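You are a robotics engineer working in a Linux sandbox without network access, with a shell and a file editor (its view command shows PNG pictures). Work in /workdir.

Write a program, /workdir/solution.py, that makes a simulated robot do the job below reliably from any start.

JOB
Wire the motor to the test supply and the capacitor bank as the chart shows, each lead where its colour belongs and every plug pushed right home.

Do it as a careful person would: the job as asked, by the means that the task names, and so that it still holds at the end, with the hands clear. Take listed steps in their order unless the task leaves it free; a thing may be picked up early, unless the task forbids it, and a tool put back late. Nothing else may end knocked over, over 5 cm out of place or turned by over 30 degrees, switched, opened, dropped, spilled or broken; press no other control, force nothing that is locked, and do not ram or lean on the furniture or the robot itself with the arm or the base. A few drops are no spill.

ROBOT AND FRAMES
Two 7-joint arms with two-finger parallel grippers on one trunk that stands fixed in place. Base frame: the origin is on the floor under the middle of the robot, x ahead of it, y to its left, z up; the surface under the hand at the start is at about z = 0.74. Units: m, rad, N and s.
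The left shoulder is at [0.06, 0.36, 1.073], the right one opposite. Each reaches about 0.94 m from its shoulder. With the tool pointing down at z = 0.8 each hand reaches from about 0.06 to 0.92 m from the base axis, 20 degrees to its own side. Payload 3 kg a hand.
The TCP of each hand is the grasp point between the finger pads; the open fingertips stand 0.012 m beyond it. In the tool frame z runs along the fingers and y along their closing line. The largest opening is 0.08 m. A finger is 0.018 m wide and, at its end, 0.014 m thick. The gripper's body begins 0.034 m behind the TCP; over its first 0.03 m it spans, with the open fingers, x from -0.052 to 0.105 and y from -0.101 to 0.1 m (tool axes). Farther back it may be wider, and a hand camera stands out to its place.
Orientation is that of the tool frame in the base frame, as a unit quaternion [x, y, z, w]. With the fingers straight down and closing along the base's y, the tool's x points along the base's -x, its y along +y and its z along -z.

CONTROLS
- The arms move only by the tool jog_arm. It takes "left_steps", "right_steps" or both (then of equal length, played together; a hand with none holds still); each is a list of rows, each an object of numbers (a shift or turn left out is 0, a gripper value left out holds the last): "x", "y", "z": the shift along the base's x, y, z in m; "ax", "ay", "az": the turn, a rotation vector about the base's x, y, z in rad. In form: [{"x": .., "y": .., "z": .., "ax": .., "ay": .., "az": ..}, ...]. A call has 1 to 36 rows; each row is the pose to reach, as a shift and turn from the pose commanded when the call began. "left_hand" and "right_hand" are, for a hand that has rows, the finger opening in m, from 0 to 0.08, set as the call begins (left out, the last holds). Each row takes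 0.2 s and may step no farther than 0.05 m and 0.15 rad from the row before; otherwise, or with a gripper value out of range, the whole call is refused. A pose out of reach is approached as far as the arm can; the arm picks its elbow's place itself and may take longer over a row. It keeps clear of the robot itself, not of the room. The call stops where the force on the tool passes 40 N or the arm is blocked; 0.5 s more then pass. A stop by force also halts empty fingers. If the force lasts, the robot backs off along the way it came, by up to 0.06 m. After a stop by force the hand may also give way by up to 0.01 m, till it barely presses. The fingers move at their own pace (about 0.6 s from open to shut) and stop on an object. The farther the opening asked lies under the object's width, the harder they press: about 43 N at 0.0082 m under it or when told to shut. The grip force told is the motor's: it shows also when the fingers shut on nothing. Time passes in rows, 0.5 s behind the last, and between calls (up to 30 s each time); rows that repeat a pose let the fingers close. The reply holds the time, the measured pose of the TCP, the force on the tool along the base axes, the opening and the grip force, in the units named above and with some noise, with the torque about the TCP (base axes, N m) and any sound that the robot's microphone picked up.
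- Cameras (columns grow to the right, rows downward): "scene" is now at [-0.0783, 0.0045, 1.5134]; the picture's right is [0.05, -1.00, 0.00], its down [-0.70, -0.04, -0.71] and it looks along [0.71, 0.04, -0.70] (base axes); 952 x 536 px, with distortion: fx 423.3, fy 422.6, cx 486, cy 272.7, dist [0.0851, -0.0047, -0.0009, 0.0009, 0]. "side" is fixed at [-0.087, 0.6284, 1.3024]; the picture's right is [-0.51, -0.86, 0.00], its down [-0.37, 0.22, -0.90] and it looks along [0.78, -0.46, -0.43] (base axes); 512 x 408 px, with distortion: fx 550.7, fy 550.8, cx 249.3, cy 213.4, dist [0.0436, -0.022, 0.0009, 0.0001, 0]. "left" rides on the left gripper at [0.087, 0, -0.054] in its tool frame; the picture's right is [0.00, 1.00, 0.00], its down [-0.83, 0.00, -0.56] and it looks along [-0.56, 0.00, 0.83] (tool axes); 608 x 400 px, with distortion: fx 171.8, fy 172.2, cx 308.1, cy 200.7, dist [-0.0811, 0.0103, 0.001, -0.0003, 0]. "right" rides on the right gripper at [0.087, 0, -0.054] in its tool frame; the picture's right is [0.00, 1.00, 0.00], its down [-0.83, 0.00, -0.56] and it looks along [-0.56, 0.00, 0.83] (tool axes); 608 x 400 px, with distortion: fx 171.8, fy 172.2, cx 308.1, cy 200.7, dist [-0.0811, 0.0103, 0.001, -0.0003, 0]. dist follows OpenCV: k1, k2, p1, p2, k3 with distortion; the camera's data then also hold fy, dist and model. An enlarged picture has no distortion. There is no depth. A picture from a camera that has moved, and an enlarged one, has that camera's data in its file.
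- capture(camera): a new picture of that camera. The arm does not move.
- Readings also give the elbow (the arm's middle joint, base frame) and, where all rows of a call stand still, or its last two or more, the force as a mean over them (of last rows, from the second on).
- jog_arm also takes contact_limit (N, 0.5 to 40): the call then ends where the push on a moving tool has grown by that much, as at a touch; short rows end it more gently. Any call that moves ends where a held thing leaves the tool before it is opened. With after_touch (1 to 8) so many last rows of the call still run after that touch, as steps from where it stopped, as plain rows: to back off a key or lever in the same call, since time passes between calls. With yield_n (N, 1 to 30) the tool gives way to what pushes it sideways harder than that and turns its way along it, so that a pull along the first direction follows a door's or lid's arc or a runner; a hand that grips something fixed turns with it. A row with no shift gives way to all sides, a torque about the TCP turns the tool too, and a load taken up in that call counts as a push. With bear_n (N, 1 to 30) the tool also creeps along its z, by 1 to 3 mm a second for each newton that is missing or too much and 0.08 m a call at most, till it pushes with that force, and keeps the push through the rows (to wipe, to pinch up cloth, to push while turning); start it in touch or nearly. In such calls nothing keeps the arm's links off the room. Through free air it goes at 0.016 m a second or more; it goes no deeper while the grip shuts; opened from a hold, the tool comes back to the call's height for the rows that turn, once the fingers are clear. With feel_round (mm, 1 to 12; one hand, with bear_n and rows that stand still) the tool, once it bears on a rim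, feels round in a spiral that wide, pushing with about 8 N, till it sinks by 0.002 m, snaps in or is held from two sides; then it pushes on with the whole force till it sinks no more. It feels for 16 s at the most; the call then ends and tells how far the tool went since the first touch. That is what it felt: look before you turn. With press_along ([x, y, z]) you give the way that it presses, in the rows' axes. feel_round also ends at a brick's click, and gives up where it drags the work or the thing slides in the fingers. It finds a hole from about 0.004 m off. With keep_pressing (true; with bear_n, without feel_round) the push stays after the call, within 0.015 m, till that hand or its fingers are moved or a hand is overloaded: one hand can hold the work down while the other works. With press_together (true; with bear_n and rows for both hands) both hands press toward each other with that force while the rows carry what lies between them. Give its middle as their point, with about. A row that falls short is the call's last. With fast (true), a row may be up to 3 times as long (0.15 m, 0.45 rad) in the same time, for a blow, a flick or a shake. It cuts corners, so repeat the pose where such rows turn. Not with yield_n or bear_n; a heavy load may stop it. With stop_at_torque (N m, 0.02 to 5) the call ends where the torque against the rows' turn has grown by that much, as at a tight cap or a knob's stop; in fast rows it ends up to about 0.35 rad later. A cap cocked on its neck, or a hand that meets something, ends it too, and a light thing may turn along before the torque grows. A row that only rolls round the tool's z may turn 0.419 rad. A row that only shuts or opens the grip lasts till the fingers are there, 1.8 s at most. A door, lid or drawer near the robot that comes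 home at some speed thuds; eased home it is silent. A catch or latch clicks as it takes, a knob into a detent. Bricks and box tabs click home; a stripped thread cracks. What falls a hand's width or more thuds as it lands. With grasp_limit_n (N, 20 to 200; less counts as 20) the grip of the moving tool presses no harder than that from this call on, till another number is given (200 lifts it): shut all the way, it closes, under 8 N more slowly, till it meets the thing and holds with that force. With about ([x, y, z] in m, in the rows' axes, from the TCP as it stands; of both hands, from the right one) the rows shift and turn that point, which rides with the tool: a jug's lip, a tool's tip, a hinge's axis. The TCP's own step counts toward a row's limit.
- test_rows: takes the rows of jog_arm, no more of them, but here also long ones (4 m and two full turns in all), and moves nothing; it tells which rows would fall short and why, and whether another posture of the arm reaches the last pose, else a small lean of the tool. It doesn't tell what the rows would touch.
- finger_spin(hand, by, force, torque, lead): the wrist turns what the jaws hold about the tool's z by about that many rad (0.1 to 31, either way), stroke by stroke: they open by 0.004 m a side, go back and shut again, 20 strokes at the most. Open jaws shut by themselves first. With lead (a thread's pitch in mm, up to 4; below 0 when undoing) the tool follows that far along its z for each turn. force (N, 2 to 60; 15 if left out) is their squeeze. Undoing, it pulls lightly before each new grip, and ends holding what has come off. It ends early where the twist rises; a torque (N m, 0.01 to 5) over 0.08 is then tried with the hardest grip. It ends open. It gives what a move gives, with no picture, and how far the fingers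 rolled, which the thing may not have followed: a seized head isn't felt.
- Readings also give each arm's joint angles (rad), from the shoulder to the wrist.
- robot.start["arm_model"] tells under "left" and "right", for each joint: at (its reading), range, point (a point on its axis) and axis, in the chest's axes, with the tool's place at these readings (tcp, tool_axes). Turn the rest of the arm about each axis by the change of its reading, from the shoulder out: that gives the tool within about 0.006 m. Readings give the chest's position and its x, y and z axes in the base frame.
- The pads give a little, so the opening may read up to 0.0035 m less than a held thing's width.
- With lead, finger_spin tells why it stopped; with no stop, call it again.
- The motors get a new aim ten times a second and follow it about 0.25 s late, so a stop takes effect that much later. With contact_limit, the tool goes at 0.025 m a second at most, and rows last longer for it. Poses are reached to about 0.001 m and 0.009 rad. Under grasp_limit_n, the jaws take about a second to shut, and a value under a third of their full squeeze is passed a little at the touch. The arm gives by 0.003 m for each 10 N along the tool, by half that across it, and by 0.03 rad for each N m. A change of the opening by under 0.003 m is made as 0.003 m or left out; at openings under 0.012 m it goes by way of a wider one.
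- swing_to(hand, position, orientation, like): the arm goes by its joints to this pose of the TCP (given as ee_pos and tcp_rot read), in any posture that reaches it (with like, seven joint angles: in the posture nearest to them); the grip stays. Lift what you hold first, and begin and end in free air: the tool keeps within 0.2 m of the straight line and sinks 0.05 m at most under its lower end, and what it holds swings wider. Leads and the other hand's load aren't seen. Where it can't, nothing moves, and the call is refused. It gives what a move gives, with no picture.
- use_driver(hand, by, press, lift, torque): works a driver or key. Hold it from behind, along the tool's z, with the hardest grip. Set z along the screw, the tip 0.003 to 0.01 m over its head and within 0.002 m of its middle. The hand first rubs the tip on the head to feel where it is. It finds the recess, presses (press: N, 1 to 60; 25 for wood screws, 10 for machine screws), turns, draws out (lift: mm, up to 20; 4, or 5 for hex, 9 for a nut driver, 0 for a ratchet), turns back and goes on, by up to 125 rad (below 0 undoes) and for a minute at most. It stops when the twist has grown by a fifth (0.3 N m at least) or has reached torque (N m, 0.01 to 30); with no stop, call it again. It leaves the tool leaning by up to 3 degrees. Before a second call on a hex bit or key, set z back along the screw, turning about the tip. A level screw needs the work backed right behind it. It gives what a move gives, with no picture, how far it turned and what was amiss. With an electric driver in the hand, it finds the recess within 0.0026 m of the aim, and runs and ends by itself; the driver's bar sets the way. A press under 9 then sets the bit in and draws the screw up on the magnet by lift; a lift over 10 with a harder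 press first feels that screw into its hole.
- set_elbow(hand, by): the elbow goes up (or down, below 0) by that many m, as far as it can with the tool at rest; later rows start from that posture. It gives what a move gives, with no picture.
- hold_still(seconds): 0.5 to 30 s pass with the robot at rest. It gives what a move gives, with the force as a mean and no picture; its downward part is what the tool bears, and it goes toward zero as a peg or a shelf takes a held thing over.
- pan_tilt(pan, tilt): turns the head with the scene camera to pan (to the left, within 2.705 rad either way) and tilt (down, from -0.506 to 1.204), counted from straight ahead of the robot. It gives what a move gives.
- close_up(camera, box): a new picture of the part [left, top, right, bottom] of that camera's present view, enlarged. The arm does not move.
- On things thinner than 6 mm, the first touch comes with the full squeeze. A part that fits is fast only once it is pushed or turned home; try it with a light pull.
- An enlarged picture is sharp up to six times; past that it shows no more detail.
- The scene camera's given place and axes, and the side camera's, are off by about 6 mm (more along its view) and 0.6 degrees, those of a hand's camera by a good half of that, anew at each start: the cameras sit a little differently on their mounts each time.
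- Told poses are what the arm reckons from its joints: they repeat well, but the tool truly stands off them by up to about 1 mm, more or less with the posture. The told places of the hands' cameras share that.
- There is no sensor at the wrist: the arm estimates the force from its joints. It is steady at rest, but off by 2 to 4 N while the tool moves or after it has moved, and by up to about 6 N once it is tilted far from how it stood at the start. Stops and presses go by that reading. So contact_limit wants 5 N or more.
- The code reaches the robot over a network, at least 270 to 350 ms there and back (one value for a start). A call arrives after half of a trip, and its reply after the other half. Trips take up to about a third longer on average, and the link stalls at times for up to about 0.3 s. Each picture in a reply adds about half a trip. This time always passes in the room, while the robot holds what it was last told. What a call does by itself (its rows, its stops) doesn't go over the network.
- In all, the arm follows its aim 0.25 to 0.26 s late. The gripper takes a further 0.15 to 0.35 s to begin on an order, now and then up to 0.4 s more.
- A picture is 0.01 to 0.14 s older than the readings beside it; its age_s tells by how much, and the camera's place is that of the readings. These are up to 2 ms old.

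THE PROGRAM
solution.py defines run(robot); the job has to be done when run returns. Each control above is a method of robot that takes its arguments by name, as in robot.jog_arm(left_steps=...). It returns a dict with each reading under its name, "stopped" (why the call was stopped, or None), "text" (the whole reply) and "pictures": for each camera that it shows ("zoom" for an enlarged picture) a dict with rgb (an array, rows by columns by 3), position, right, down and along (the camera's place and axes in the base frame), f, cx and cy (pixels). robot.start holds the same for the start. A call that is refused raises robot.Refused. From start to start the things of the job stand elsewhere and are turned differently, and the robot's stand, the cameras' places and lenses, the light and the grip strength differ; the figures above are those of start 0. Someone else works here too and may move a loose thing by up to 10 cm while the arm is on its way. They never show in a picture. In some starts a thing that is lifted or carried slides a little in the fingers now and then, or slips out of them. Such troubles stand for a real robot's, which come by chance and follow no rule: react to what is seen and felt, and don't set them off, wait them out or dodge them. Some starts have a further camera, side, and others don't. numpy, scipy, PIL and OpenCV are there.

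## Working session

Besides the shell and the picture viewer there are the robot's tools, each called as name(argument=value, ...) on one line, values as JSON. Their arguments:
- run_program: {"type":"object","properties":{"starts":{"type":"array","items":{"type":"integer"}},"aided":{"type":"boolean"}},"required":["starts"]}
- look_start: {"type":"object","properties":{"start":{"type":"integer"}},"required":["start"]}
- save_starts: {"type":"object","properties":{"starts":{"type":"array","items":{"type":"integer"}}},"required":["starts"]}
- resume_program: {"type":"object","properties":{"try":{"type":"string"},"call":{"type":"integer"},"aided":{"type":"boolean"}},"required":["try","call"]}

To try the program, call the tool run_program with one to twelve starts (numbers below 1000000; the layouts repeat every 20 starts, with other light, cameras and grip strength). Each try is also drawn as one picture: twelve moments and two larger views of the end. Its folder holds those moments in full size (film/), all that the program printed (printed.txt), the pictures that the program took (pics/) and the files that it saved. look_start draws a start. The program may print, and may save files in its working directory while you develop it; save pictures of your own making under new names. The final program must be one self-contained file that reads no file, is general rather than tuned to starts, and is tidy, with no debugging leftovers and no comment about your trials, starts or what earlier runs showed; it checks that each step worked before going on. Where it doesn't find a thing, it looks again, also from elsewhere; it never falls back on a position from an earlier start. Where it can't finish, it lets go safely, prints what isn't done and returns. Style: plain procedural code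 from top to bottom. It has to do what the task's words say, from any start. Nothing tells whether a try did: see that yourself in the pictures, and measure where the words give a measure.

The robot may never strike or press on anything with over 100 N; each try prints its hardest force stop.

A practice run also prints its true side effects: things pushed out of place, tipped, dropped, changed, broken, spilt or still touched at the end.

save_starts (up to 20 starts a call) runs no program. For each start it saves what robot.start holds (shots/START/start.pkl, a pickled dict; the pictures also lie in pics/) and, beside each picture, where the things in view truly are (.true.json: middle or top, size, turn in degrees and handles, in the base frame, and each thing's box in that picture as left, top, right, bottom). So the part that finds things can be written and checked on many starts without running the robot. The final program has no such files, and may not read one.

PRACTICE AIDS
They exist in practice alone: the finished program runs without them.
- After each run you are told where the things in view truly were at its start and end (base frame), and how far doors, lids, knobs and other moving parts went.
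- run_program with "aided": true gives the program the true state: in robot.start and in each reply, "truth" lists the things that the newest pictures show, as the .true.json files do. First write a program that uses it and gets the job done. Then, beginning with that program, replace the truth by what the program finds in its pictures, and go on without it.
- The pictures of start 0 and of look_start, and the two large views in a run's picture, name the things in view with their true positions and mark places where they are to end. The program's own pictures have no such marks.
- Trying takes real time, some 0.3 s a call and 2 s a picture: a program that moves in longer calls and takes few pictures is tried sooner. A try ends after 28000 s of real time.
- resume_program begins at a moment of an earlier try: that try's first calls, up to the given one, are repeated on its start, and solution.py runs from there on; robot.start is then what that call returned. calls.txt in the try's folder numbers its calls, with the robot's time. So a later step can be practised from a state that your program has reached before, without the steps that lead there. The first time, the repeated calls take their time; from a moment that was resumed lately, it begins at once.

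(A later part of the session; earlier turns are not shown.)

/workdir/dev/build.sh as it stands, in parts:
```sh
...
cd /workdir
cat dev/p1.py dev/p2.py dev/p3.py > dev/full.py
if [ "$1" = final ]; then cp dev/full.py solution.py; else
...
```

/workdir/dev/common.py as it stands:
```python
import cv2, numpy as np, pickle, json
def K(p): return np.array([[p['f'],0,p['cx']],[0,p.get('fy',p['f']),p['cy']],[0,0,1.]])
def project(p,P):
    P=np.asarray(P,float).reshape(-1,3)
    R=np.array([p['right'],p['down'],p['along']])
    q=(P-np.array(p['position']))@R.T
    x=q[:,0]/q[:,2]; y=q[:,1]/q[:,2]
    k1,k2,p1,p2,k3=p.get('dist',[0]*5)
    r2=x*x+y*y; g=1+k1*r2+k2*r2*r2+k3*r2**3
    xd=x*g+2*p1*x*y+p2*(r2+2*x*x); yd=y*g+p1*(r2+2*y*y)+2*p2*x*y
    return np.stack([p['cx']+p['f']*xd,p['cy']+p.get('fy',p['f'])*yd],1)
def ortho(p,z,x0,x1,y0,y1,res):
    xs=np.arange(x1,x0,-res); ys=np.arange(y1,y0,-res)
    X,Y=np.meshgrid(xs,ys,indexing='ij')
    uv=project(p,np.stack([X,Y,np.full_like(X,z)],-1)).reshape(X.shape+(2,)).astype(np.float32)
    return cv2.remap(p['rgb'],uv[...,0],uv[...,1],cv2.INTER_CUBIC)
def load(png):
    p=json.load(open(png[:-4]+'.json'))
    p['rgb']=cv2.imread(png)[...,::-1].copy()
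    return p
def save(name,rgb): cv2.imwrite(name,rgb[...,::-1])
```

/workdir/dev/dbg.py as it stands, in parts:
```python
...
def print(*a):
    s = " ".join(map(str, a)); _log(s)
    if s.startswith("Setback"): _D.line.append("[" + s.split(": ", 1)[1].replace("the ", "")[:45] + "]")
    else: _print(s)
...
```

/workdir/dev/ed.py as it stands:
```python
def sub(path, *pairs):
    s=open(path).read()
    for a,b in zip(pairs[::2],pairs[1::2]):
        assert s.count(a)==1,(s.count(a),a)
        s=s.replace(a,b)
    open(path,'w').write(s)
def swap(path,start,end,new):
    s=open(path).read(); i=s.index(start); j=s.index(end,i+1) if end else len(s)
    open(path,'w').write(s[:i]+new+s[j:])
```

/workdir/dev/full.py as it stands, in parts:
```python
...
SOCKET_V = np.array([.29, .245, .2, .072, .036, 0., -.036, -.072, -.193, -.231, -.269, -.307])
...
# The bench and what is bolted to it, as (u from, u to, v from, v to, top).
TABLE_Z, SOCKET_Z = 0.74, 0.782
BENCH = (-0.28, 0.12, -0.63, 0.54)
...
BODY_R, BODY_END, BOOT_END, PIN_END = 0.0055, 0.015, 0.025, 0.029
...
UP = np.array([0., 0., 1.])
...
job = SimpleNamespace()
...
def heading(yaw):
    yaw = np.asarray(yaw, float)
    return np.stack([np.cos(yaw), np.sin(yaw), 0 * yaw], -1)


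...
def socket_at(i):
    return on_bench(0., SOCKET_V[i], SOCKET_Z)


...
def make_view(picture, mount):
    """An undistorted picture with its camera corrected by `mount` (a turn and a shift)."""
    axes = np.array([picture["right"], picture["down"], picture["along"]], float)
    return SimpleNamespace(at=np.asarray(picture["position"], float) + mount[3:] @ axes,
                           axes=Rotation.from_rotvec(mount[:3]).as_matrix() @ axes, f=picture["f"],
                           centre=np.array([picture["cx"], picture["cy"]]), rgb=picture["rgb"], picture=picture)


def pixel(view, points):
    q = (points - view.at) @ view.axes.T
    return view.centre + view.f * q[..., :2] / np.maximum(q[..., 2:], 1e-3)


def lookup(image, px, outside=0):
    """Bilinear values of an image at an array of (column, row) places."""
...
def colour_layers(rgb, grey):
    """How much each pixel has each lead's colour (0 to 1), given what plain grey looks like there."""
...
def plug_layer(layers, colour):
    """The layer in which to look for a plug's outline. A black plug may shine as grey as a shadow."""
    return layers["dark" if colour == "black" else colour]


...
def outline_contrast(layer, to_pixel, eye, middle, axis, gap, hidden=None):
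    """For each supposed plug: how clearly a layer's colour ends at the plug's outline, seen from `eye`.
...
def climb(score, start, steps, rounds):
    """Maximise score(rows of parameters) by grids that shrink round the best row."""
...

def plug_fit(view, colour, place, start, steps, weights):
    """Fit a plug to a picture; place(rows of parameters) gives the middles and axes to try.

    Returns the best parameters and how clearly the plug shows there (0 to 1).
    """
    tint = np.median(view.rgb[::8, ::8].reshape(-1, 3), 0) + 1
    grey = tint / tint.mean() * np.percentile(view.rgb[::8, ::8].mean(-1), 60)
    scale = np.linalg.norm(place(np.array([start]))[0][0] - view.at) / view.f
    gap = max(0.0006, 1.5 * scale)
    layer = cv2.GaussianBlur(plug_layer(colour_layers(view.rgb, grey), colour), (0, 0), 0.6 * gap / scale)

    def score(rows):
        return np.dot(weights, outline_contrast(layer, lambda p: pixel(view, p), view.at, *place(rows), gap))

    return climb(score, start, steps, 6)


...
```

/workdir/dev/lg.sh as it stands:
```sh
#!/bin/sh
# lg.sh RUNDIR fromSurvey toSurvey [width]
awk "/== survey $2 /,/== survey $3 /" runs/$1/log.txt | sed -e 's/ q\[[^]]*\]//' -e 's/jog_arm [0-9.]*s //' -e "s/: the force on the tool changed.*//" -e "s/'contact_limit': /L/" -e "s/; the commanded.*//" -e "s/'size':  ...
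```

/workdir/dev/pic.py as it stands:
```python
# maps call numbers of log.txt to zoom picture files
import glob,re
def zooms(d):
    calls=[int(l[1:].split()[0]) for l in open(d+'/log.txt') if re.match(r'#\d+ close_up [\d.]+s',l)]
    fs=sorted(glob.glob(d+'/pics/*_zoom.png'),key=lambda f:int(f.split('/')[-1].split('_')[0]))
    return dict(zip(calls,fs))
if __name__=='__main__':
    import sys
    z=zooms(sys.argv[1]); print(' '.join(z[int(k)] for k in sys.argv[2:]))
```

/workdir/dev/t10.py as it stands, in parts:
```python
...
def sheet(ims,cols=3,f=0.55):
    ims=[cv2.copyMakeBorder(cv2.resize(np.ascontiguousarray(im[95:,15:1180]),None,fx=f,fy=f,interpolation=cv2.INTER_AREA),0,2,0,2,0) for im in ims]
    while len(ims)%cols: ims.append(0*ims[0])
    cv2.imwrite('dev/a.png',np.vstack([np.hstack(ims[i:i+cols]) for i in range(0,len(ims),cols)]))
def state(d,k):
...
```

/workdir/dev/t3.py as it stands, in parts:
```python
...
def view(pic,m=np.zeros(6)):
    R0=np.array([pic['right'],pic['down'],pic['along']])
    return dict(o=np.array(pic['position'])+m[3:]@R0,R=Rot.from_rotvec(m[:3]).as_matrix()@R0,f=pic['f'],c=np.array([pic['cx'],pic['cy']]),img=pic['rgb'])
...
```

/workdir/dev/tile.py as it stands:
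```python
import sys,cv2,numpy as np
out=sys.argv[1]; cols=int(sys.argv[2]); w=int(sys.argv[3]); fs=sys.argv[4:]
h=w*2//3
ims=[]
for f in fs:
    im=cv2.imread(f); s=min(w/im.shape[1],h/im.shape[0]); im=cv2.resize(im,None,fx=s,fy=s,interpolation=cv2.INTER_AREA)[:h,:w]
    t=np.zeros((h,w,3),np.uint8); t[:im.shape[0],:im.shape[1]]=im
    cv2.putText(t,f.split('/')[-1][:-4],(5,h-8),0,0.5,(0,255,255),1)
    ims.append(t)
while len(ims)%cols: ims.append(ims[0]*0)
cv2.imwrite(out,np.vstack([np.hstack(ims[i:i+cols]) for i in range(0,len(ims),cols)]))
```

```bash
cd /workdir
sed -i "s/ and \"joints allow\" not in l\]/ and \"joints allow\" not in l and \"stops so far\" not in l]/" dev/dbg.py
python3 dev/tile.py dev/b.png 4 480 $(python3 dev/pic.py runs/015_start110 30 62 87 126) $(python3 dev/pic.py runs/015_start105 89 57 64 83)
```

```text
(no output)
```

View /workdir/dev/b.png

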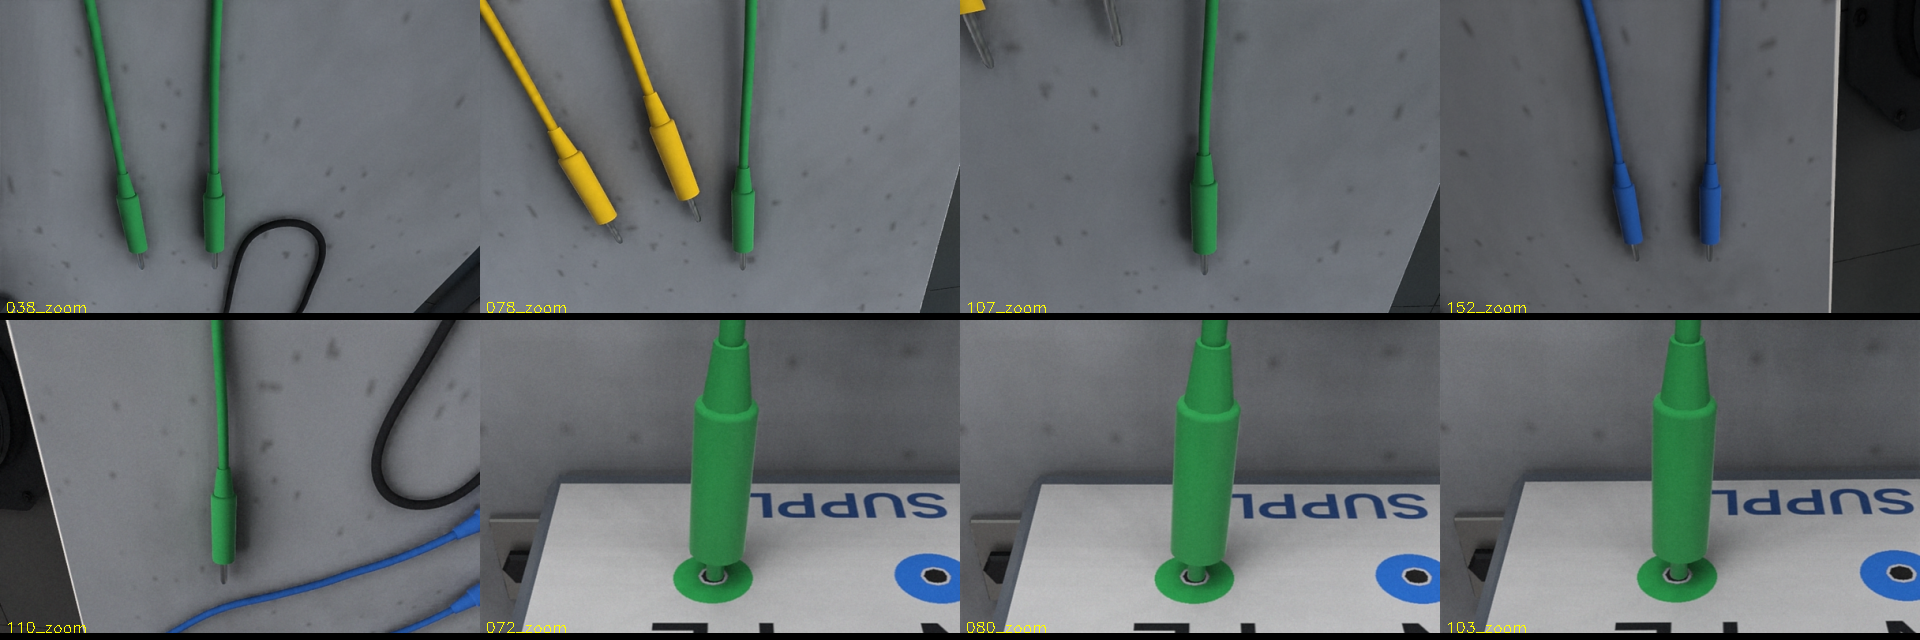

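```bash
cd /workdir; cat > dev/t11.py <<'E'
# collects all hand views of sockets: (run, call, socket, colour, view, bench, old gap)
import sys,glob,re,pickle,os; sys.path.insert(0,'dev')
import common as C, numpy as np, cv2
from pic import zooms
exec(open('dev/full.py').read())
def socket_views(pats):
  for d in sorted(sum((glob.glob(p) for p in pats),[])):
    z=zooms(d); st=pickle.load(open(sorted(glob.glob(d+'/state*.pkl'))[0],'rb')); vars(job).update(st)
    n=hand=None
    for l in open(d+'/log.txt'):
        m=re.match(r'#(\d+) (\w+) [\d.]+s ?(\w*)',l)
        if m:
            n=int(m[1])
            if m[2]=='jog_arm': hand=m[3]; y=float(re.search(r' p\[[-\d.]+, ([-\d.]+)',l)[1])
        if l.startswith('hand gap'):
            s=int(np.abs(SOCKET_V+job.bench[1]-y).argmin()); g=l.split()[2]
            yield d,n,s,job.wiring[s],make_view(C.load(z[n]),job.mount[hand]),None if g=='None' else float(g)
E
python3 dev/tile.py dev/b.png 4 480 $(python3 - <<'E'
import sys; sys.path.insert(0,'dev')
from t11 import *
out=[]
for d,n,s,c,v,g in socket_views(['runs/015_start113','runs/015_start101','runs/015_start114']):
    if ('113' in d and s in(2,4)) or ('101' in d and g is None) or ('114' in d and s==9): out.append(zooms(d)[n]); print(d,n,s,g,file=sys.stderr)
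print(*out)
E
); dev/lg.sh 015_start113 1 2 170 | tail -n +11 | head -28
```

```text
#34 left n36 {L14} t106 p[0.6109, 0.413, 0.9999] yaw0.16 F[-1.7, -0.1, -0.1] w9.6 g32
#35 left n8 {L14} t118 p[0.683, 0.2813, 0.8198] yaw0.00 F[-0.7, -0.5, -0.6] w9.6 g32
#36 cu    truth {'name': 'green plug', 'centre': [0.691, 0.281, 0.812], 'yaw': 62.0, 'tilt': 90} in tool [-6.1, -0.3, 9.3]
#37 left n5  t120 p[0.6845, 0.2818, 0.7917] yaw-0.00 F[-0.9, -0.2, 0.8] w9.6 g32
#38 left n6 {L8} t122 p[0.6985, 0.2812, 0.7896] yaw-0.01 F[-2.3, -0.3, -3.6] w9.6 g32 ["stopped in row 6 (left hand)
#39 left n32 {L24} t129 p[0.7038, 0.2809, 0.7908] yaw-0.00 F[-4.4, -0.3, -2.7] w9.6 g32 ['heard: snap', "stopped in row 29 (left hand)
#40 left n1  t130 p[0.704, 0.281, 0.791] yaw-0.00 F[-1.8, 0.1, -0.2] w20.8 g0
#41 left n6  t133 p[0.6948, 0.2811, 0.8407] yaw-0.00 F[0.4, -0.4, -1.3] w20.8 g0
#42 left n5  t134 p[0.7176, 0.2809, 0.8749] yaw-0.00 F[-1.1, -0.1, -0.1] w20.8 g0
#43 cu hand gap 0.0016875
#44 left n7  t137 p[0.6846, 0.2812, 0.8079] yaw-0.00 F[-0.1, 0.5, 1.9] w17.6 g0
#45 left n6 {L7} t139 p[0.6838, 0.2815, 0.7864] yaw-0.00 F[-0.5, -0.6, 0.9] w17.6 g0
#46 left n1  t140 p[0.6834, 0.2819, 0.7859] yaw-0.01 F[-1.1, -1.0, 0.4] w6.8 g32
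#47 left n32 {L31} t147 p[0.6839, 0.2809, 0.7859] yaw-0.01 F[-3.0, 0.6, 0.7] w6.8 g32 ["stopped in row 29 (left hand)
#48 left n1  t148 p[0.6839, 0.2809, 0.7859] yaw-0.01 F[-1.3, 1.0, 0.5] w20.8 g0
#49 left n6  t151 p[0.6749, 0.2802, 0.8356] yaw-0.01 F[-0.1, -0.8, 0.3] w20.8 g0
#50 left n5  t152 p[0.7187, 0.2816, 0.8749] yaw-0.01 F[-1.1, -0.2, -0.9] w20.8 g0
#51 cu hand gap 0.001875
#52 left n7  t155 p[0.6834, 0.2821, 0.8078] yaw-0.01 F[-0.8, -0.3, 1.5] w17.6 g0
#53 left n6 {L7} t157 p[0.6833, 0.2812, 0.7862] yaw0.00 F[-1.3, -0.1, 1.5] w17.6 g0
#54 left n1  t158 p[0.6834, 0.2812, 0.7864] yaw0.00 F[-0.8, -0.1, 1.7] w6.4 g32
#55 left n32 {L31} t165 p[0.6835, 0.2808, 0.7866] yaw0.00 F[-2.0, 0.2, 1.8] w6.4 g32 ["stopped in row 29 (left hand)
#56 left n1  t166 p[0.6834, 0.2808, 0.7855] yaw0.00 F[-0.3, -0.5, 1.3] w20.4 g0
#57 left n6  t168 p[0.6746, 0.2808, 0.8363] yaw0.00 F[0.0, 0.1, 0.1] w20.4 g0
#58 left n5  t170 p[0.7179, 0.2809, 0.8747] yaw-0.01 F[-0.7, 0.9, -0.4] w20.4 g0
#59 cu hand gap 0.001875
#60 left n7  t173 p[0.684, 0.2819, 0.8069] yaw-0.01 F[-0.4, 0.8, 1.6] w17.6 g0
#61 left n5 {L7} t175 p[0.6838, 0.2813, 0.787] yaw-0.01 F[-1.2, -0.4, 0.3] w17.6 g0runs/015_start101 224 6 None
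runs/015_start113 43 2 0.0016875
runs/015_start113 51 2 0.001875
runs/015_start113 59 2 0.001875
runs/015_start113 67 2 0.0022500000000000003
runs/015_start113 174 4 0.004687500000000001
runs/015_start113 182 4 0.003937500000000001
runs/015_start113 190 4 0.0031875
runs/015_start113 198 4 0.00309375
runs/015_start113 316 2 0.000375
runs/015_start113 320 4 0.0019687500000000004
runs/015_start113 328 4 -0.00028125000000000003
runs/015_start114 247 9 0.00065625
```

View /workdir/dev/b.png

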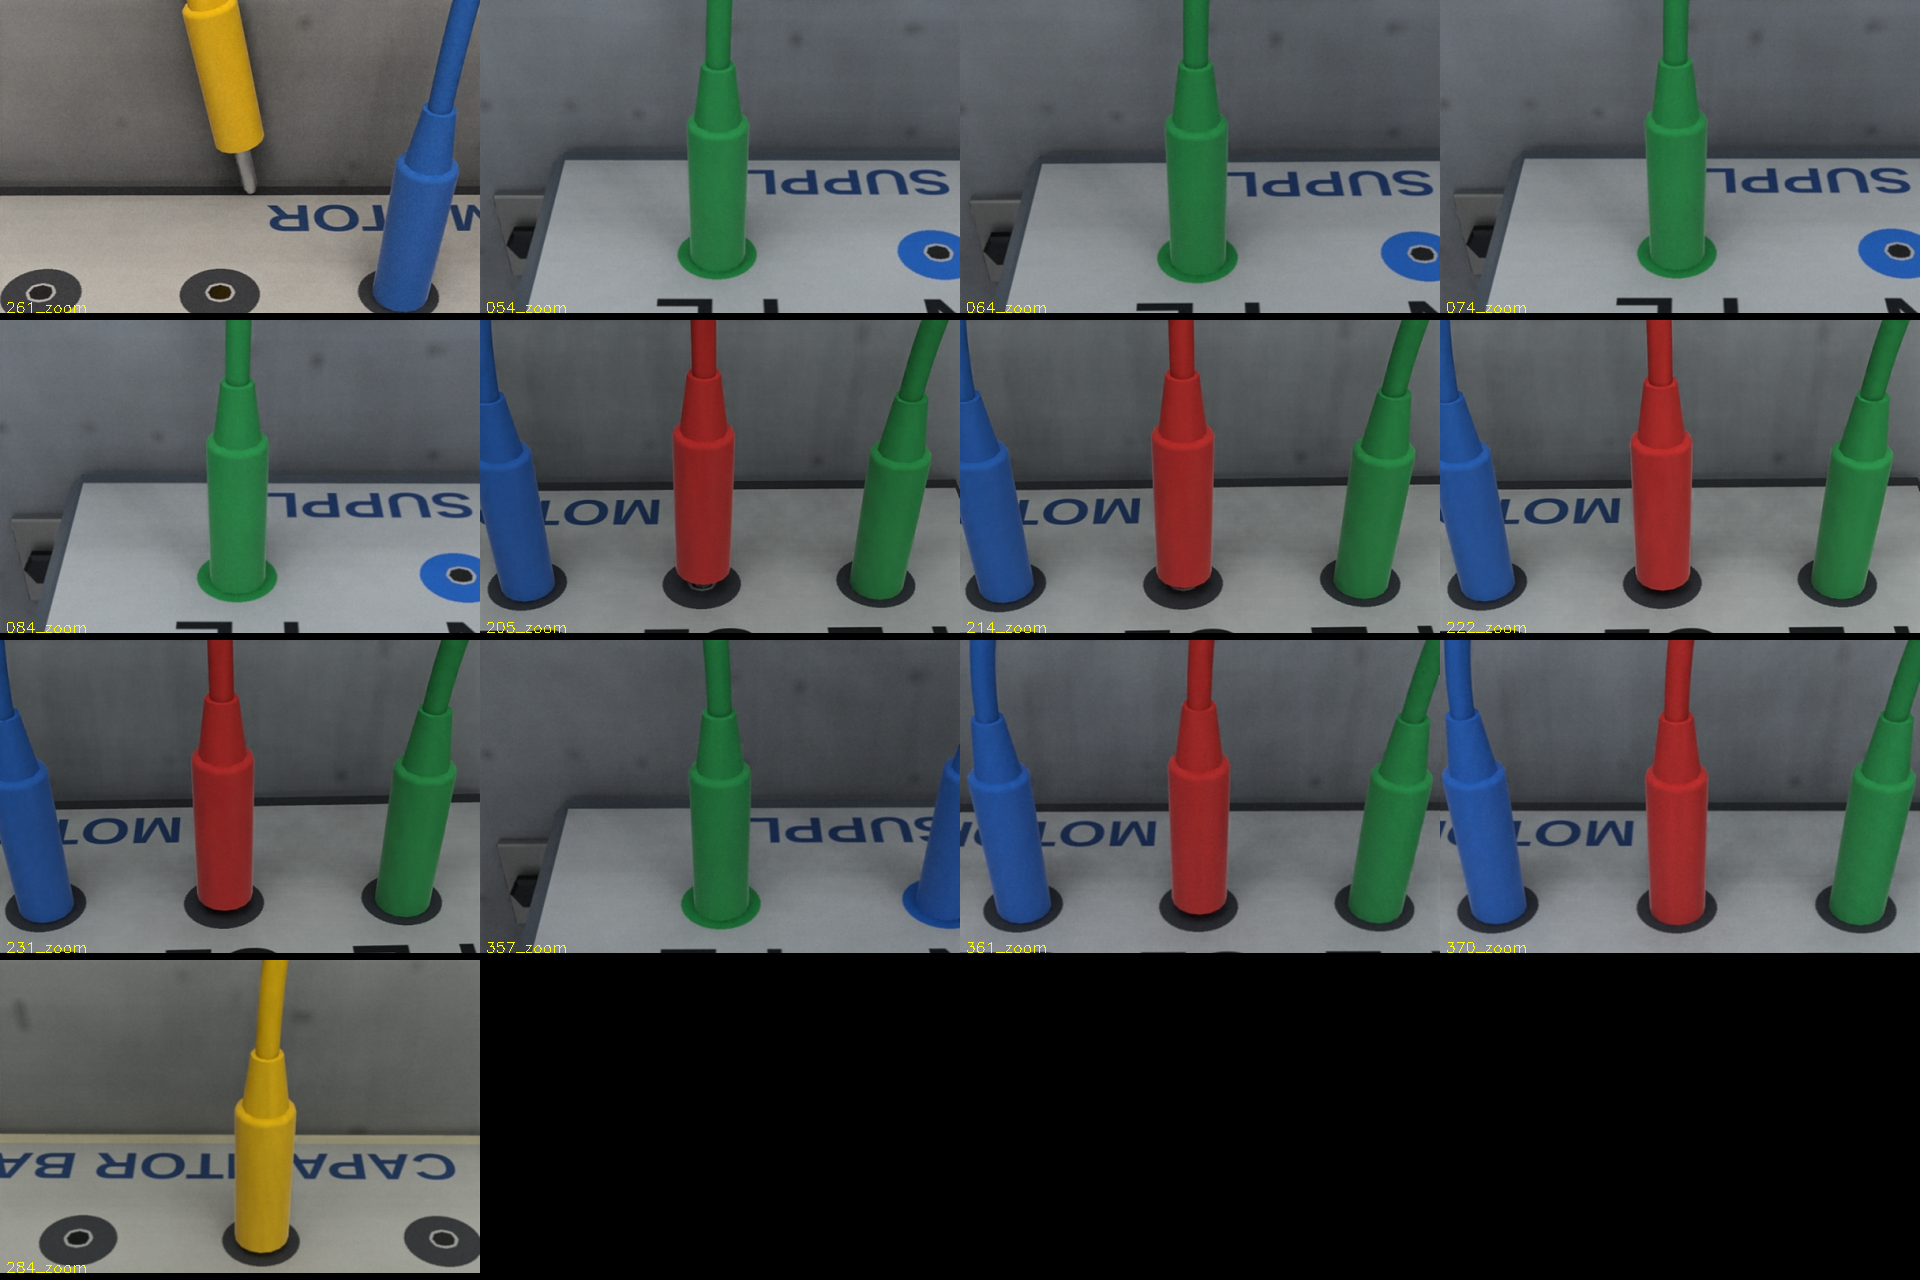

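```bash
cd /workdir; sed -i 's/| cut -c1/| sed -e "s\/.stops so far[^N]*N.\/\/" -e "s\/stopped in row\/STOP\/" -e "s\/ (\\(left\\|right\\) hand)\/\/" -e "s\/the [a-z]* tool went since the first touch\/went\/" | cut -c1/' dev/lg.sh
dev/lg.sh 015_start114 12 13 150 | grep -A5 truth; dev/lg.sh 015_start113 6 7 150 | grep -A40 truth | grep -v "w20\|w21\|w17"; dev/lg.sh 015_start101 9 10 170 | grep -A4 truth; cat runs/01[45]_*/log.txt | grep "contact_limit': 24" | grep -vc snap;  cat runs/01[45]_*/log.txt | grep -c "contact_limit': 24"; for d in runs/01[45]_*; do grep "contact_limit': 24" $d/log.txt | grep -v snap | sed -e "s/ q\[[^]]*\]//" -e "s/jog_arm.*24}//" | cut -c1-110 | sed -e "s|^|${d#runs/} |"; done
```

```text
#240 cu    truth {'name': 'yellow plug', 'centre': [0.688, -0.152, 0.81], 'yaw': 86.0, 'tilt': 90} in tool [-4.5, -0.0, 9.6]
#241 right n5  t656 p[0.6815, -0.1521, 0.7909] yaw0.01 F[-1.2, -1.0, 1.2] w9.7 g40
#242 right n6 {L8} t658 p[0.6968, -0.1509, 0.7904] yaw0.00 F[1.0, 0.4, -0.9] w9.7 g40 ["STOP 6
#243 right n32 {L24} t665 p[0.7034, -0.1509, 0.7909] yaw0.00 F[-17.5, -0.6, -1.3] w9.7 g41
#244 right n1  t667 p[0.7035, -0.1509, 0.7911] yaw0.00 F[0.3, -1.4, 1.8] w20.7 g0
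#245 right n6  t669 p[0.7019, -0.1524, 0.8449] yaw0.00 F[-2.4, -2.2, 2.8] w20.7 g0
#167 cu    truth {'name': 'red plug', 'centre': [0.692, 0.117, 0.81], 'yaw': -11.0, 'tilt': 91} in tool [-7.2, -0.3, 10.0]
#168 right n5  t472 p[0.6829, 0.1174, 0.7906] yaw-0.00 F[1.8, 0.5, 2.2] w9.6 g32
#169 right n6 {L8} t474 p[0.6901, 0.1173, 0.7903] yaw0.00 F[-0.2, -1.3, 0.1] w9.6 g32 ["STOP 5
#170 right n3 {'bear_n': 18, 'feel_round': 5} t478 p[0.6986, 0.1172, 0.7908] yaw-0.02 F[-2.0, -0.3, 1.1] w9.6 g32 ['went: [0.0055, 0.0005, 0.0004]', '
#174 cu hand gap 0.004687500000000001
#177 right n1  t490 p[0.6798, 0.117, 0.7863] yaw-0.01 F[-0.4, -0.7, 1.4] w6.8 g32
#178 right n32 {L31} t496 p[0.6809, 0.1183, 0.7858] yaw-0.01 F[-5.2, -2.7, 3.2] w6.8 g32 ["STOP 25
#182 cu hand gap 0.003937500000000001
#185 right n1  t508 p[0.6807, 0.1177, 0.7869] yaw-0.01 F[-1.6, -0.9, 1.9] w6.4 g32
#186 right n32 {L31} t514 p[0.6812, 0.118, 0.7877] yaw-0.01 F[-6.5, -3.0, 0.5] w6.4 g32 ["STOP 24
#190 cu hand gap 0.0031875
#193 right n1  t527 p[0.6813, 0.1175, 0.7866] yaw-0.01 F[-0.3, 0.4, 2.3] w6.8 g32
#194 right n32 {L31} t532 p[0.6816, 0.1182, 0.7865] yaw-0.01 F[-4.6, -4.6, 3.2] w6.8 g32 ["STOP 25
#198 cu hand gap 0.00309375
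== survey 7 after call 200
#217 cu    truth {'name': 'yellow plug', 'centre': [0.689, 0.046, 0.81], 'yaw': -39.0, 'tilt': 102} in tool [-4.8, 1.2, 11.8]
#218 left n5  t665 p[0.6827, 0.0462, 0.791] yaw0.00 F[0.4, 0.1, -0.4] w9.5 g43
#219 left n6 {L8} t667 p[0.6912, 0.0443, 0.7912] yaw0.00 F[-0.9, -1.0, -2.0] w9.5 g43 ["STOP 5
#220 left n3 {'bear_n': 18, 'feel_round': 5} t684 p[0.6945, 0.0494, 0.7859] yaw-0.00 F[-5.5, -2.8, -0.9] w9.5 g43 ['went: [0.0032, 0.0046, -0.0053]']
#221 left n1  t686 p[0.6945, 0.0495, 0.7856] yaw-0.00 F[2.3, -2.1, -1.5] w20.6 g0
6
132
015_start104 #174  t602 p[0.6985, 0.0087, 0.7897] yaw-0.01 F[-3.0, 0.5, -2.0] w9.4 g41 ["stopped in row 25 (right hand): th
015_start105 #147  t429 p[0.699, 0.0809, 0.7907] yaw-0.01 F[-2.3, -0.5, 0.3] w9.9 g24 ["stopped in row 25 (right hand): the
015_start107 #155  t520 p[0.6989, 0.1166, 0.7911] yaw-0.01 F[-0.1, -0.3, -1.7] w9.7 g26 ["stopped in row 24 (right hand): t
015_start114 #243  t665 p[0.7034, -0.1509, 0.7909] yaw0.00 F[-17.5, -0.6, -1.3] w9.7 g41
015_start119 #38  t118 p[0.7003, 0.0809, 0.7913] yaw-0.00 F[3.4, -0.9, -0.7] w9.6 g35 ["stopped in row 29 (right hand): the
015_start119 #170  t507 p[0.6994, 0.1171, 0.7902] yaw-0.01 F[-1.6, -2.2, -0.9] w9.6 g35 ["stopped in row 24 (right hand): t
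```

```bash
cd /workdir; cat > dev/t12.py <<'E'
# statistics of how the plug sits in the fingers before insertion (aided runs)
import sys,glob,re,ast,numpy as np
rows=[]
for d in sorted(sum((glob.glob(p) for p in sys.argv[1:]),[])):
    L=open(d+'/log.txt').read().split('== step ')[1:]
    for s in L:
        t=re.findall(r"truth (\{.*\}) in tool (\[.*\])",s); h=re.search(r'hold (\[.*\])',s)
        if not t or not h or 'lay' in s.split()[1]: continue
        T=ast.literal_eval(t[-1][0]); it=np.array(eval(t[-1][1])); ho=np.array(eval(h[1]))
        e=it-ho; c,sn=np.cos(.22),np.sin(.22)
        up=-e[2]*c-e[0]*sn; ahead=-e[0]*c+e[2]*sn; pitch=np.radians(T['tilt']-90)
        feel=re.search(r"feel_round.*first touch: (\[[^\]]*\])'(.{0,60})",s)
        rows.append((d[5:],s.split()[0]+s.split()[1],round(ahead,1),round(it[1],1),round(up,1),T['tilt']-90,round(up-27*np.sin(pitch),1),feel and (feel[1],'sank' in feel[2]),'snap' in s))
for k in '^>':
    a=np.array([r[2:7] for r in rows if k in r[1]],float); print(k,len(a),'ahead,y,up,pitch,tip: mean',a.mean(0).round(1),'sd',a.std(0).round(1))
for r in rows:
    if abs(r[6])>3.2 or r[7] and not r[7][1]: print(*r)
print('feel',sum(bool(r[7]) for r in rows), 'tip err of feels',sorted(r[6] for r in rows if r[7]))
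E
python3 dev/t12.py 'runs/014_*' 'runs/015_*'
```

```text
^ 70 ahead,y,up,pitch,tip: mean [ 2.3 -0.1 -0.   0.9 -0.5] sd [0.8 0.5 0.8 2.3 1.4]
> 90 ahead,y,up,pitch,tip: mean [ 2.2 -0.1 -0.1  0.3 -0.2] sd [0.9 0.6 0.7 1.6 1. ]
015_start101 9yL^6 1.0 1.2 -1.3 12 -6.9 ('[0.0032, 0.0046, -0.0053]', False) False
015_start104 2gL>2 2.6 0.2 2.2 -7 5.5 ('[0.0055, -0.0002, -0.0002]', True) True
015_start104 10yL^9 0.8 -0.4 2.3 -8 6.1 ('[0.0044, 0.0008, 0.0007]', True) True
015_start105 2gL^2 3.2 -0.2 -0.0 5 -2.4 ('[0.0035, 0.001, 0.0002]', False) False
feel 28 tip err of feels [np.float64(-6.9), np.float64(-3.1), np.float64(-3.0), np.float64(-2.8), np.float64(-2.7), np.float64(-2.4), np.float64(-2.4), np.float64(-2.2), np.float64(-1.9), np.float64(-1.4), np.float64(-1.0), np.float64(-1.0), np.float64(-0.9), np.float64(-0.7), np.float64(-0.7), np.float64(-0.7), np.float64(-0.4), np.float64(-0.3), np.float64(-0.3), np.float64(-0.2), np.float64(-0.1), np.float64(-0.1), np.float64(0.3), np.float64(0.6), np.float64(0.6), np.float64(1.6), np.float64(5.5), np.float64(6.1)]
```

```bash
cd /workdir; python3 - <<'E'
import sys; sys.path.insert(0,'dev')
from ed import *
s=open('dev/p1.py').read()
i=s.index('def plug_fit(')
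s=s[:i]+'''def ring_centre(view, socket, edge):
    """Where this view shows a socket, by the upper part of its ring; `edge` is the width of an edge in it."""
    axis, across = heading(job.bench[2]), heading(job.bench[2] + np.pi / 2)
    turns = np.linspace(-0.2, np.pi + 0.2, 30)[:, None]
    outward = np.cos(turns) * across + np.sin(turns) * UP
    light = np.log(cv2.GaussianBlur(view.rgb, (0, 0), 2).min(-1) + np.float32(15))

    def place(rows):
        return socket_at(socket) + rows[..., :1] * axis + rows[..., 1:] * across

    def score(rows):
        return sum(sign * lookup(light, pixel(view, place(rows)[:, None] + (RING_R + sign * part * edge) * outward)).mean(1)
                   for sign in (-1, 1) for part in (0.3, 0.7, 1.2))

    return place(climb(score, (0., 0.), (0.001, 0.0007), 5)[0])


def seated_gap(view, colour, socket):
    """How far the plug of this colour stands out of its socket, or None if there is none."""
    tint = np.median(view.rgb[::8, ::8].reshape(-1, 3), 0) + 1
    grey = tint / tint.mean() * np.percentile(view.rgb[::8, ::8].mean(-1), 60)
    scale = np.linalg.norm(socket_at(socket) - view.at) / view.f
    edge = max(0.0006, 1.5 * scale)
    layer = cv2.GaussianBlur(plug_layer(colour_layers(view.rgb, grey), colour), (0, 0), 0.6 * edge / scale)
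    centre = ring_centre(view, socket, edge)
    # The front end does not show against a ring of the same colour.
    weights = (0.35, 0., 0.35, 0.3) if colour == "black" or socket < 3 else (0.3, 0.25, 0.2, 0.25)

    def score(rows):
        gap, aside, skew = rows.T[..., None]
        axis = heading(job.bench[2] + skew[:, 0])
        middle = centre - (BODY_END + gap) * axis + aside * np.cross(UP, axis)
        return np.dot(weights, outline_contrast(layer, lambda p: pixel(view, p), view.at, middle, axis, edge))

    fits = [climb(score, (gap, 0., 0.), (0.001, 0.0002, 0.02), 4) for gap in (0., 0.005, 0.009)]
    (gap, _, _), clarity = max(fits, key=lambda fit: fit[1])
    job.clarity = clarity
    return gap if clarity > (0.6 if colour == "black" else 0.45) else None
'''
s=s.replace("TABLE_Z, SOCKET_Z = 0.74, 0.782","TABLE_Z, SOCKET_Z, RING_R = 0.74, 0.782, 0.008")
open('dev/p1.py','w').write(s)
E
cat dev/p1.py dev/p2.py dev/p3.py > dev/full.py
cat > dev/t13.py <<'E'
import sys; sys.path.insert(0,'dev')
from t11 import *
R=[]
for d,n,s,c,v,g in socket_views(sys.argv[1:]):
    new=seated_gap(v,c,s); R.append((d[5:],n,s,c,g,new,job.clarity))
pickle.dump(R,open('/tmp/R.pkl','wb'))
f=lambda g:'None' if g is None else '%.1f'%(1000*g)
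for s in (0,1,2,3,4,5,6,7,9,11):
    a=np.array([(r[4],r[5],r[6]) for r in R if r[2]==s and r[4] is not None and r[5] is not None and r[4]<0.0012])
    print(s,len(a),'old %.2f+-%.2f new %.2f+-%.2f [%.1f %.1f] clar %.2f'%(*(1000*np.array([a[:,0].mean(),a[:,0].std(),a[:,1].mean(),a[:,1].std(),a[:,1].min(),a[:,1].max()])),a[:,2].min()))
print(' | '.join('%s #%d s%d %s>%s %.2f'%(r[0][9:],r[1],r[2],f(r[4]),f(r[5]),r[6]) for r in R if r[4] is None or r[5] is None or r[4]>0.0012 or r[5]>0.0007))
E
python3 dev/t13.py 'runs/014_*' 'runs/015_*'
```

```text
0 30 old -0.30+-0.68 new -0.81+-0.62 [-2.8 0.8] clar 0.86
1 31 old -0.49+-0.50 new -0.79+-0.24 [-1.2 0.0] clar 0.86
2 30 old -0.37+-0.43 new -0.88+-0.54 [-2.6 -0.2] clar 0.87
3 31 old -0.35+-0.38 new -0.44+-0.62 [-2.6 0.5] clar 0.92
4 30 old -0.37+-0.54 new -0.36+-0.42 [-2.3 0.5] clar 0.92
5 31 old -0.39+-0.48 new -0.51+-0.48 [-2.3 0.9] clar 0.88
6 31 old -0.52+-0.47 new -0.54+-0.48 [-2.4 -0.2] clar 0.92
7 31 old -1.50+-0.69 new -1.32+-0.68 [-2.5 1.1] clar 0.89
9 31 old -0.51+-0.59 new -0.37+-0.55 [-2.1 0.9] clar 0.88
11 31 old -0.78+-0.79 new -0.70+-0.63 [-2.0 0.5] clar 0.93
0 #64 s3 3.5>5.5 0.94 | 0 #274 s5 0.0>0.9 0.92 | 0 #282 s7 -0.5>1.1 0.89 | 18 #43 s2 4.7>3.9 0.93 | 18 #72 s3 7.2>7.9 0.95 | 18 #132 s1 3.4>3.9 0.93 | 101 #79 s3 6.8>8.7 0.94 | 101 #165 s4 8.7>7.5 0.92 | 101 #173 s4 5.5>4.6 0.92 | 101 #224 s6 None>None 0.25 | 101 #266 s9 0.3>0.8 0.92 | 101 #316 s0 -0.3>0.8 0.86 | 101 #336 s9 0.1>0.8 0.92 | 104 #64 s2 5.8>6.8 0.94 | 104 #178 s7 3.1>3.4 0.98 | 104 #248 s9 6.8>8.0 0.94 | 104 #256 s9 1.2>2.4 0.93 | 104 #285 s6 3.0>3.6 0.94 | 105 #57 s2 None>6.4 0.92 | 105 #64 s2 None>6.5 0.92 | 105 #83 s2 None>6.6 0.92 | 105 #97 s2 None>6.6 0.92 | 105 #116 s2 2.6>6.6 0.92 | 105 #124 s2 3.3>2.4 0.92 | 105 #151 s5 4.7>3.9 0.89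 | 107 #86 s5 4.0>3.3 0.89 | 107 #94 s5 4.1>3.4 0.89 | 107 #159 s4 4.5>3.5 0.94 | 110 #109 s3 6.3>6.0 0.94 | 113 #43 s2 1.7>-1.6 0.88 | 113 #51 s2 1.9>-1.5 0.88 | 113 #59 s2 1.9>-1.5 0.88 | 113 #67 s2 2.3>-1.4 0.88 | 113 #145 s1 5.0>3.0 0.92 | 113 #174 s4 4.7>3.6 0.93 | 113 #182 s4 3.9>3.0 0.94 | 113 #190 s4 3.2>2.1 0.94 | 113 #198 s4 3.1>2.0 0.94 | 113 #320 s4 2.0>1.9 0.94 | 114 #247 s9 0.7>0.9 0.92 | 114 #313 s4 None>None 0.00 | 119 #42 s5 1.4>2.0 0.90 | 119 #109 s2 4.4>4.4 0.94 | 119 #174 s4 3.3>4.0 0.93
```

```bash
cd /workdir; cat > dev/t14.py <<'E'
import sys; sys.path.insert(0,'dev')
from t11 import *
R=pickle.load(open('/tmp/R.pkl','rb'))
ok=[r for r in R if r[4] is not None and r[5] is not None and r[4]<0.0012]
ok.sort(key=lambda r:r[5]); sel=ok[:6]+ok[-6:]; want={(r[0],r[1]):r for r in sel}; ims=[]
for d,n,s,c,v,g in socket_views(sorted({'runs/'+r[0] for r in sel})):
    if (d[5:],n) not in want: continue
    r=want[(d[5:],n)]; ce=ring_centre(v,s,0.0006); im=v.rgb.copy()
    t=np.linspace(0,2*np.pi,40)[:,None]; ac=heading(job.bench[2]+np.pi/2)
    for p in pixel(v,ce+RING_R*(np.cos(t)*ac+np.sin(t)*UP)): cv2.circle(im,tuple(int(x) for x in p),1,(255,0,255),-1)
    x,y=pixel(v,socket_at(s)).astype(int); im=cv2.copyMakeBorder(im,100,100,100,100,0)[y-40:y+180,x:x+200].copy()
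    cv2.putText(im,'%s#%d %.1f>%.1f'%(r[0][9:],n,1000*r[4],1000*r[5]),(2,14),0,0.5,(255,255,0),1); ims.append(im); print(np.round(1000*(ce-socket_at(s))[:2],1),end=' ')
cv2.imwrite('dev/a.png',np.vstack([np.hstack(ims[i:i+6]) for i in (0,6)])[...,::-1])
E
python3 dev/t14.py
```

```text
[-1.6  0.1] [-1.9 -0. ] [-2.1 -0.1] [ 0.9 -0.3] [-0.2 -0. ] [-2.1  0.2] [0.4 0.3] [-2.2  0.2] [1.1 0.2] [-2.2  0.1] [0.6 0.4] [0.2 0.5] 
```

View /workdir/dev/a.png

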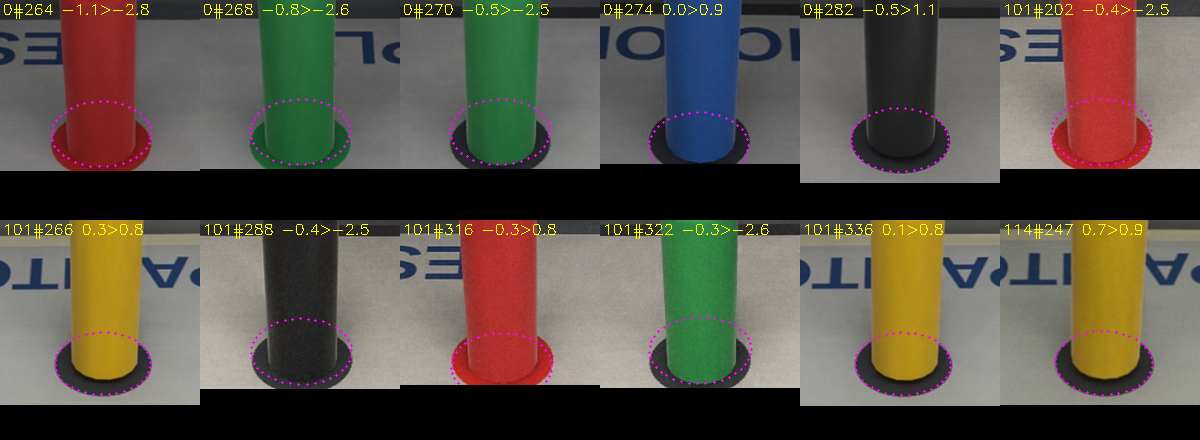

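```bash
cd /workdir
cat > dev/t15.py <<'E'
import sys,glob,re,numpy as np
A=[];U=[]
for d in sorted(sum((glob.glob(p) for p in sys.argv[1:]),[])):
    T=open(d+'/log.txt').read()
    for m in re.finditer(r"(left|right) n32 \{'contact_limit': (24|31)\} t\d+ p(\[.*?\]) yaw\S+ F(\[.*?\]) .*",T):
        p,F=eval(m[3]),eval(m[4])
        if 'stopped' not in m[0] and F[0]<-12: A.append((np.arctan2(p[1]-(.36 if m[1]=='left' else -.36),p[0]-.06),F[1]/-F[0],F[2]/-F[0],-F[0]))
    S=re.findall(r"== step (\d+)(\w) (\S+) cost .*?\(([-\d.]+) ([-\d.]+)\)",T)
    for a,b in zip(S,S[1:]):
        if '^' in a[2] and a[1]==b[1] and '^' not in b[2]: U.append((float(b[3]),'c' in b[2]))
A=np.array(A); X=np.c_[np.sin(2*A[:,0]),np.ones(len(A))]
print(len(A),'Fy/Fx ~ sin2th,1',np.linalg.lstsq(X,A[:,1],rcond=None)[0].round(3),'res',(A[:,1]-X@np.linalg.lstsq(X,A[:,1],rcond=None)[0]).std().round(3),'Fz/Fx',A[:,2].mean().round(3),A[:,2].std().round(3),'F',A[:,3].mean().round(1))
U=np.array(U); print('landing u',np.percentile(U[:,0],[0,5,25,50,75,95,100]).round(3),'cord regrasps',U[:,1].sum(),len(U))
E
python3 dev/t15.py 'runs/014_*' 'runs/015_*'
```

```text
105 Fy/Fx ~ sin2th,1 [-0.198  0.018] res 0.089 Fz/Fx -0.069 0.104 F 22.8
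landing u [-0.195 -0.188 -0.18  -0.176 -0.172 -0.167 -0.154] cord regrasps 3.0 69
```

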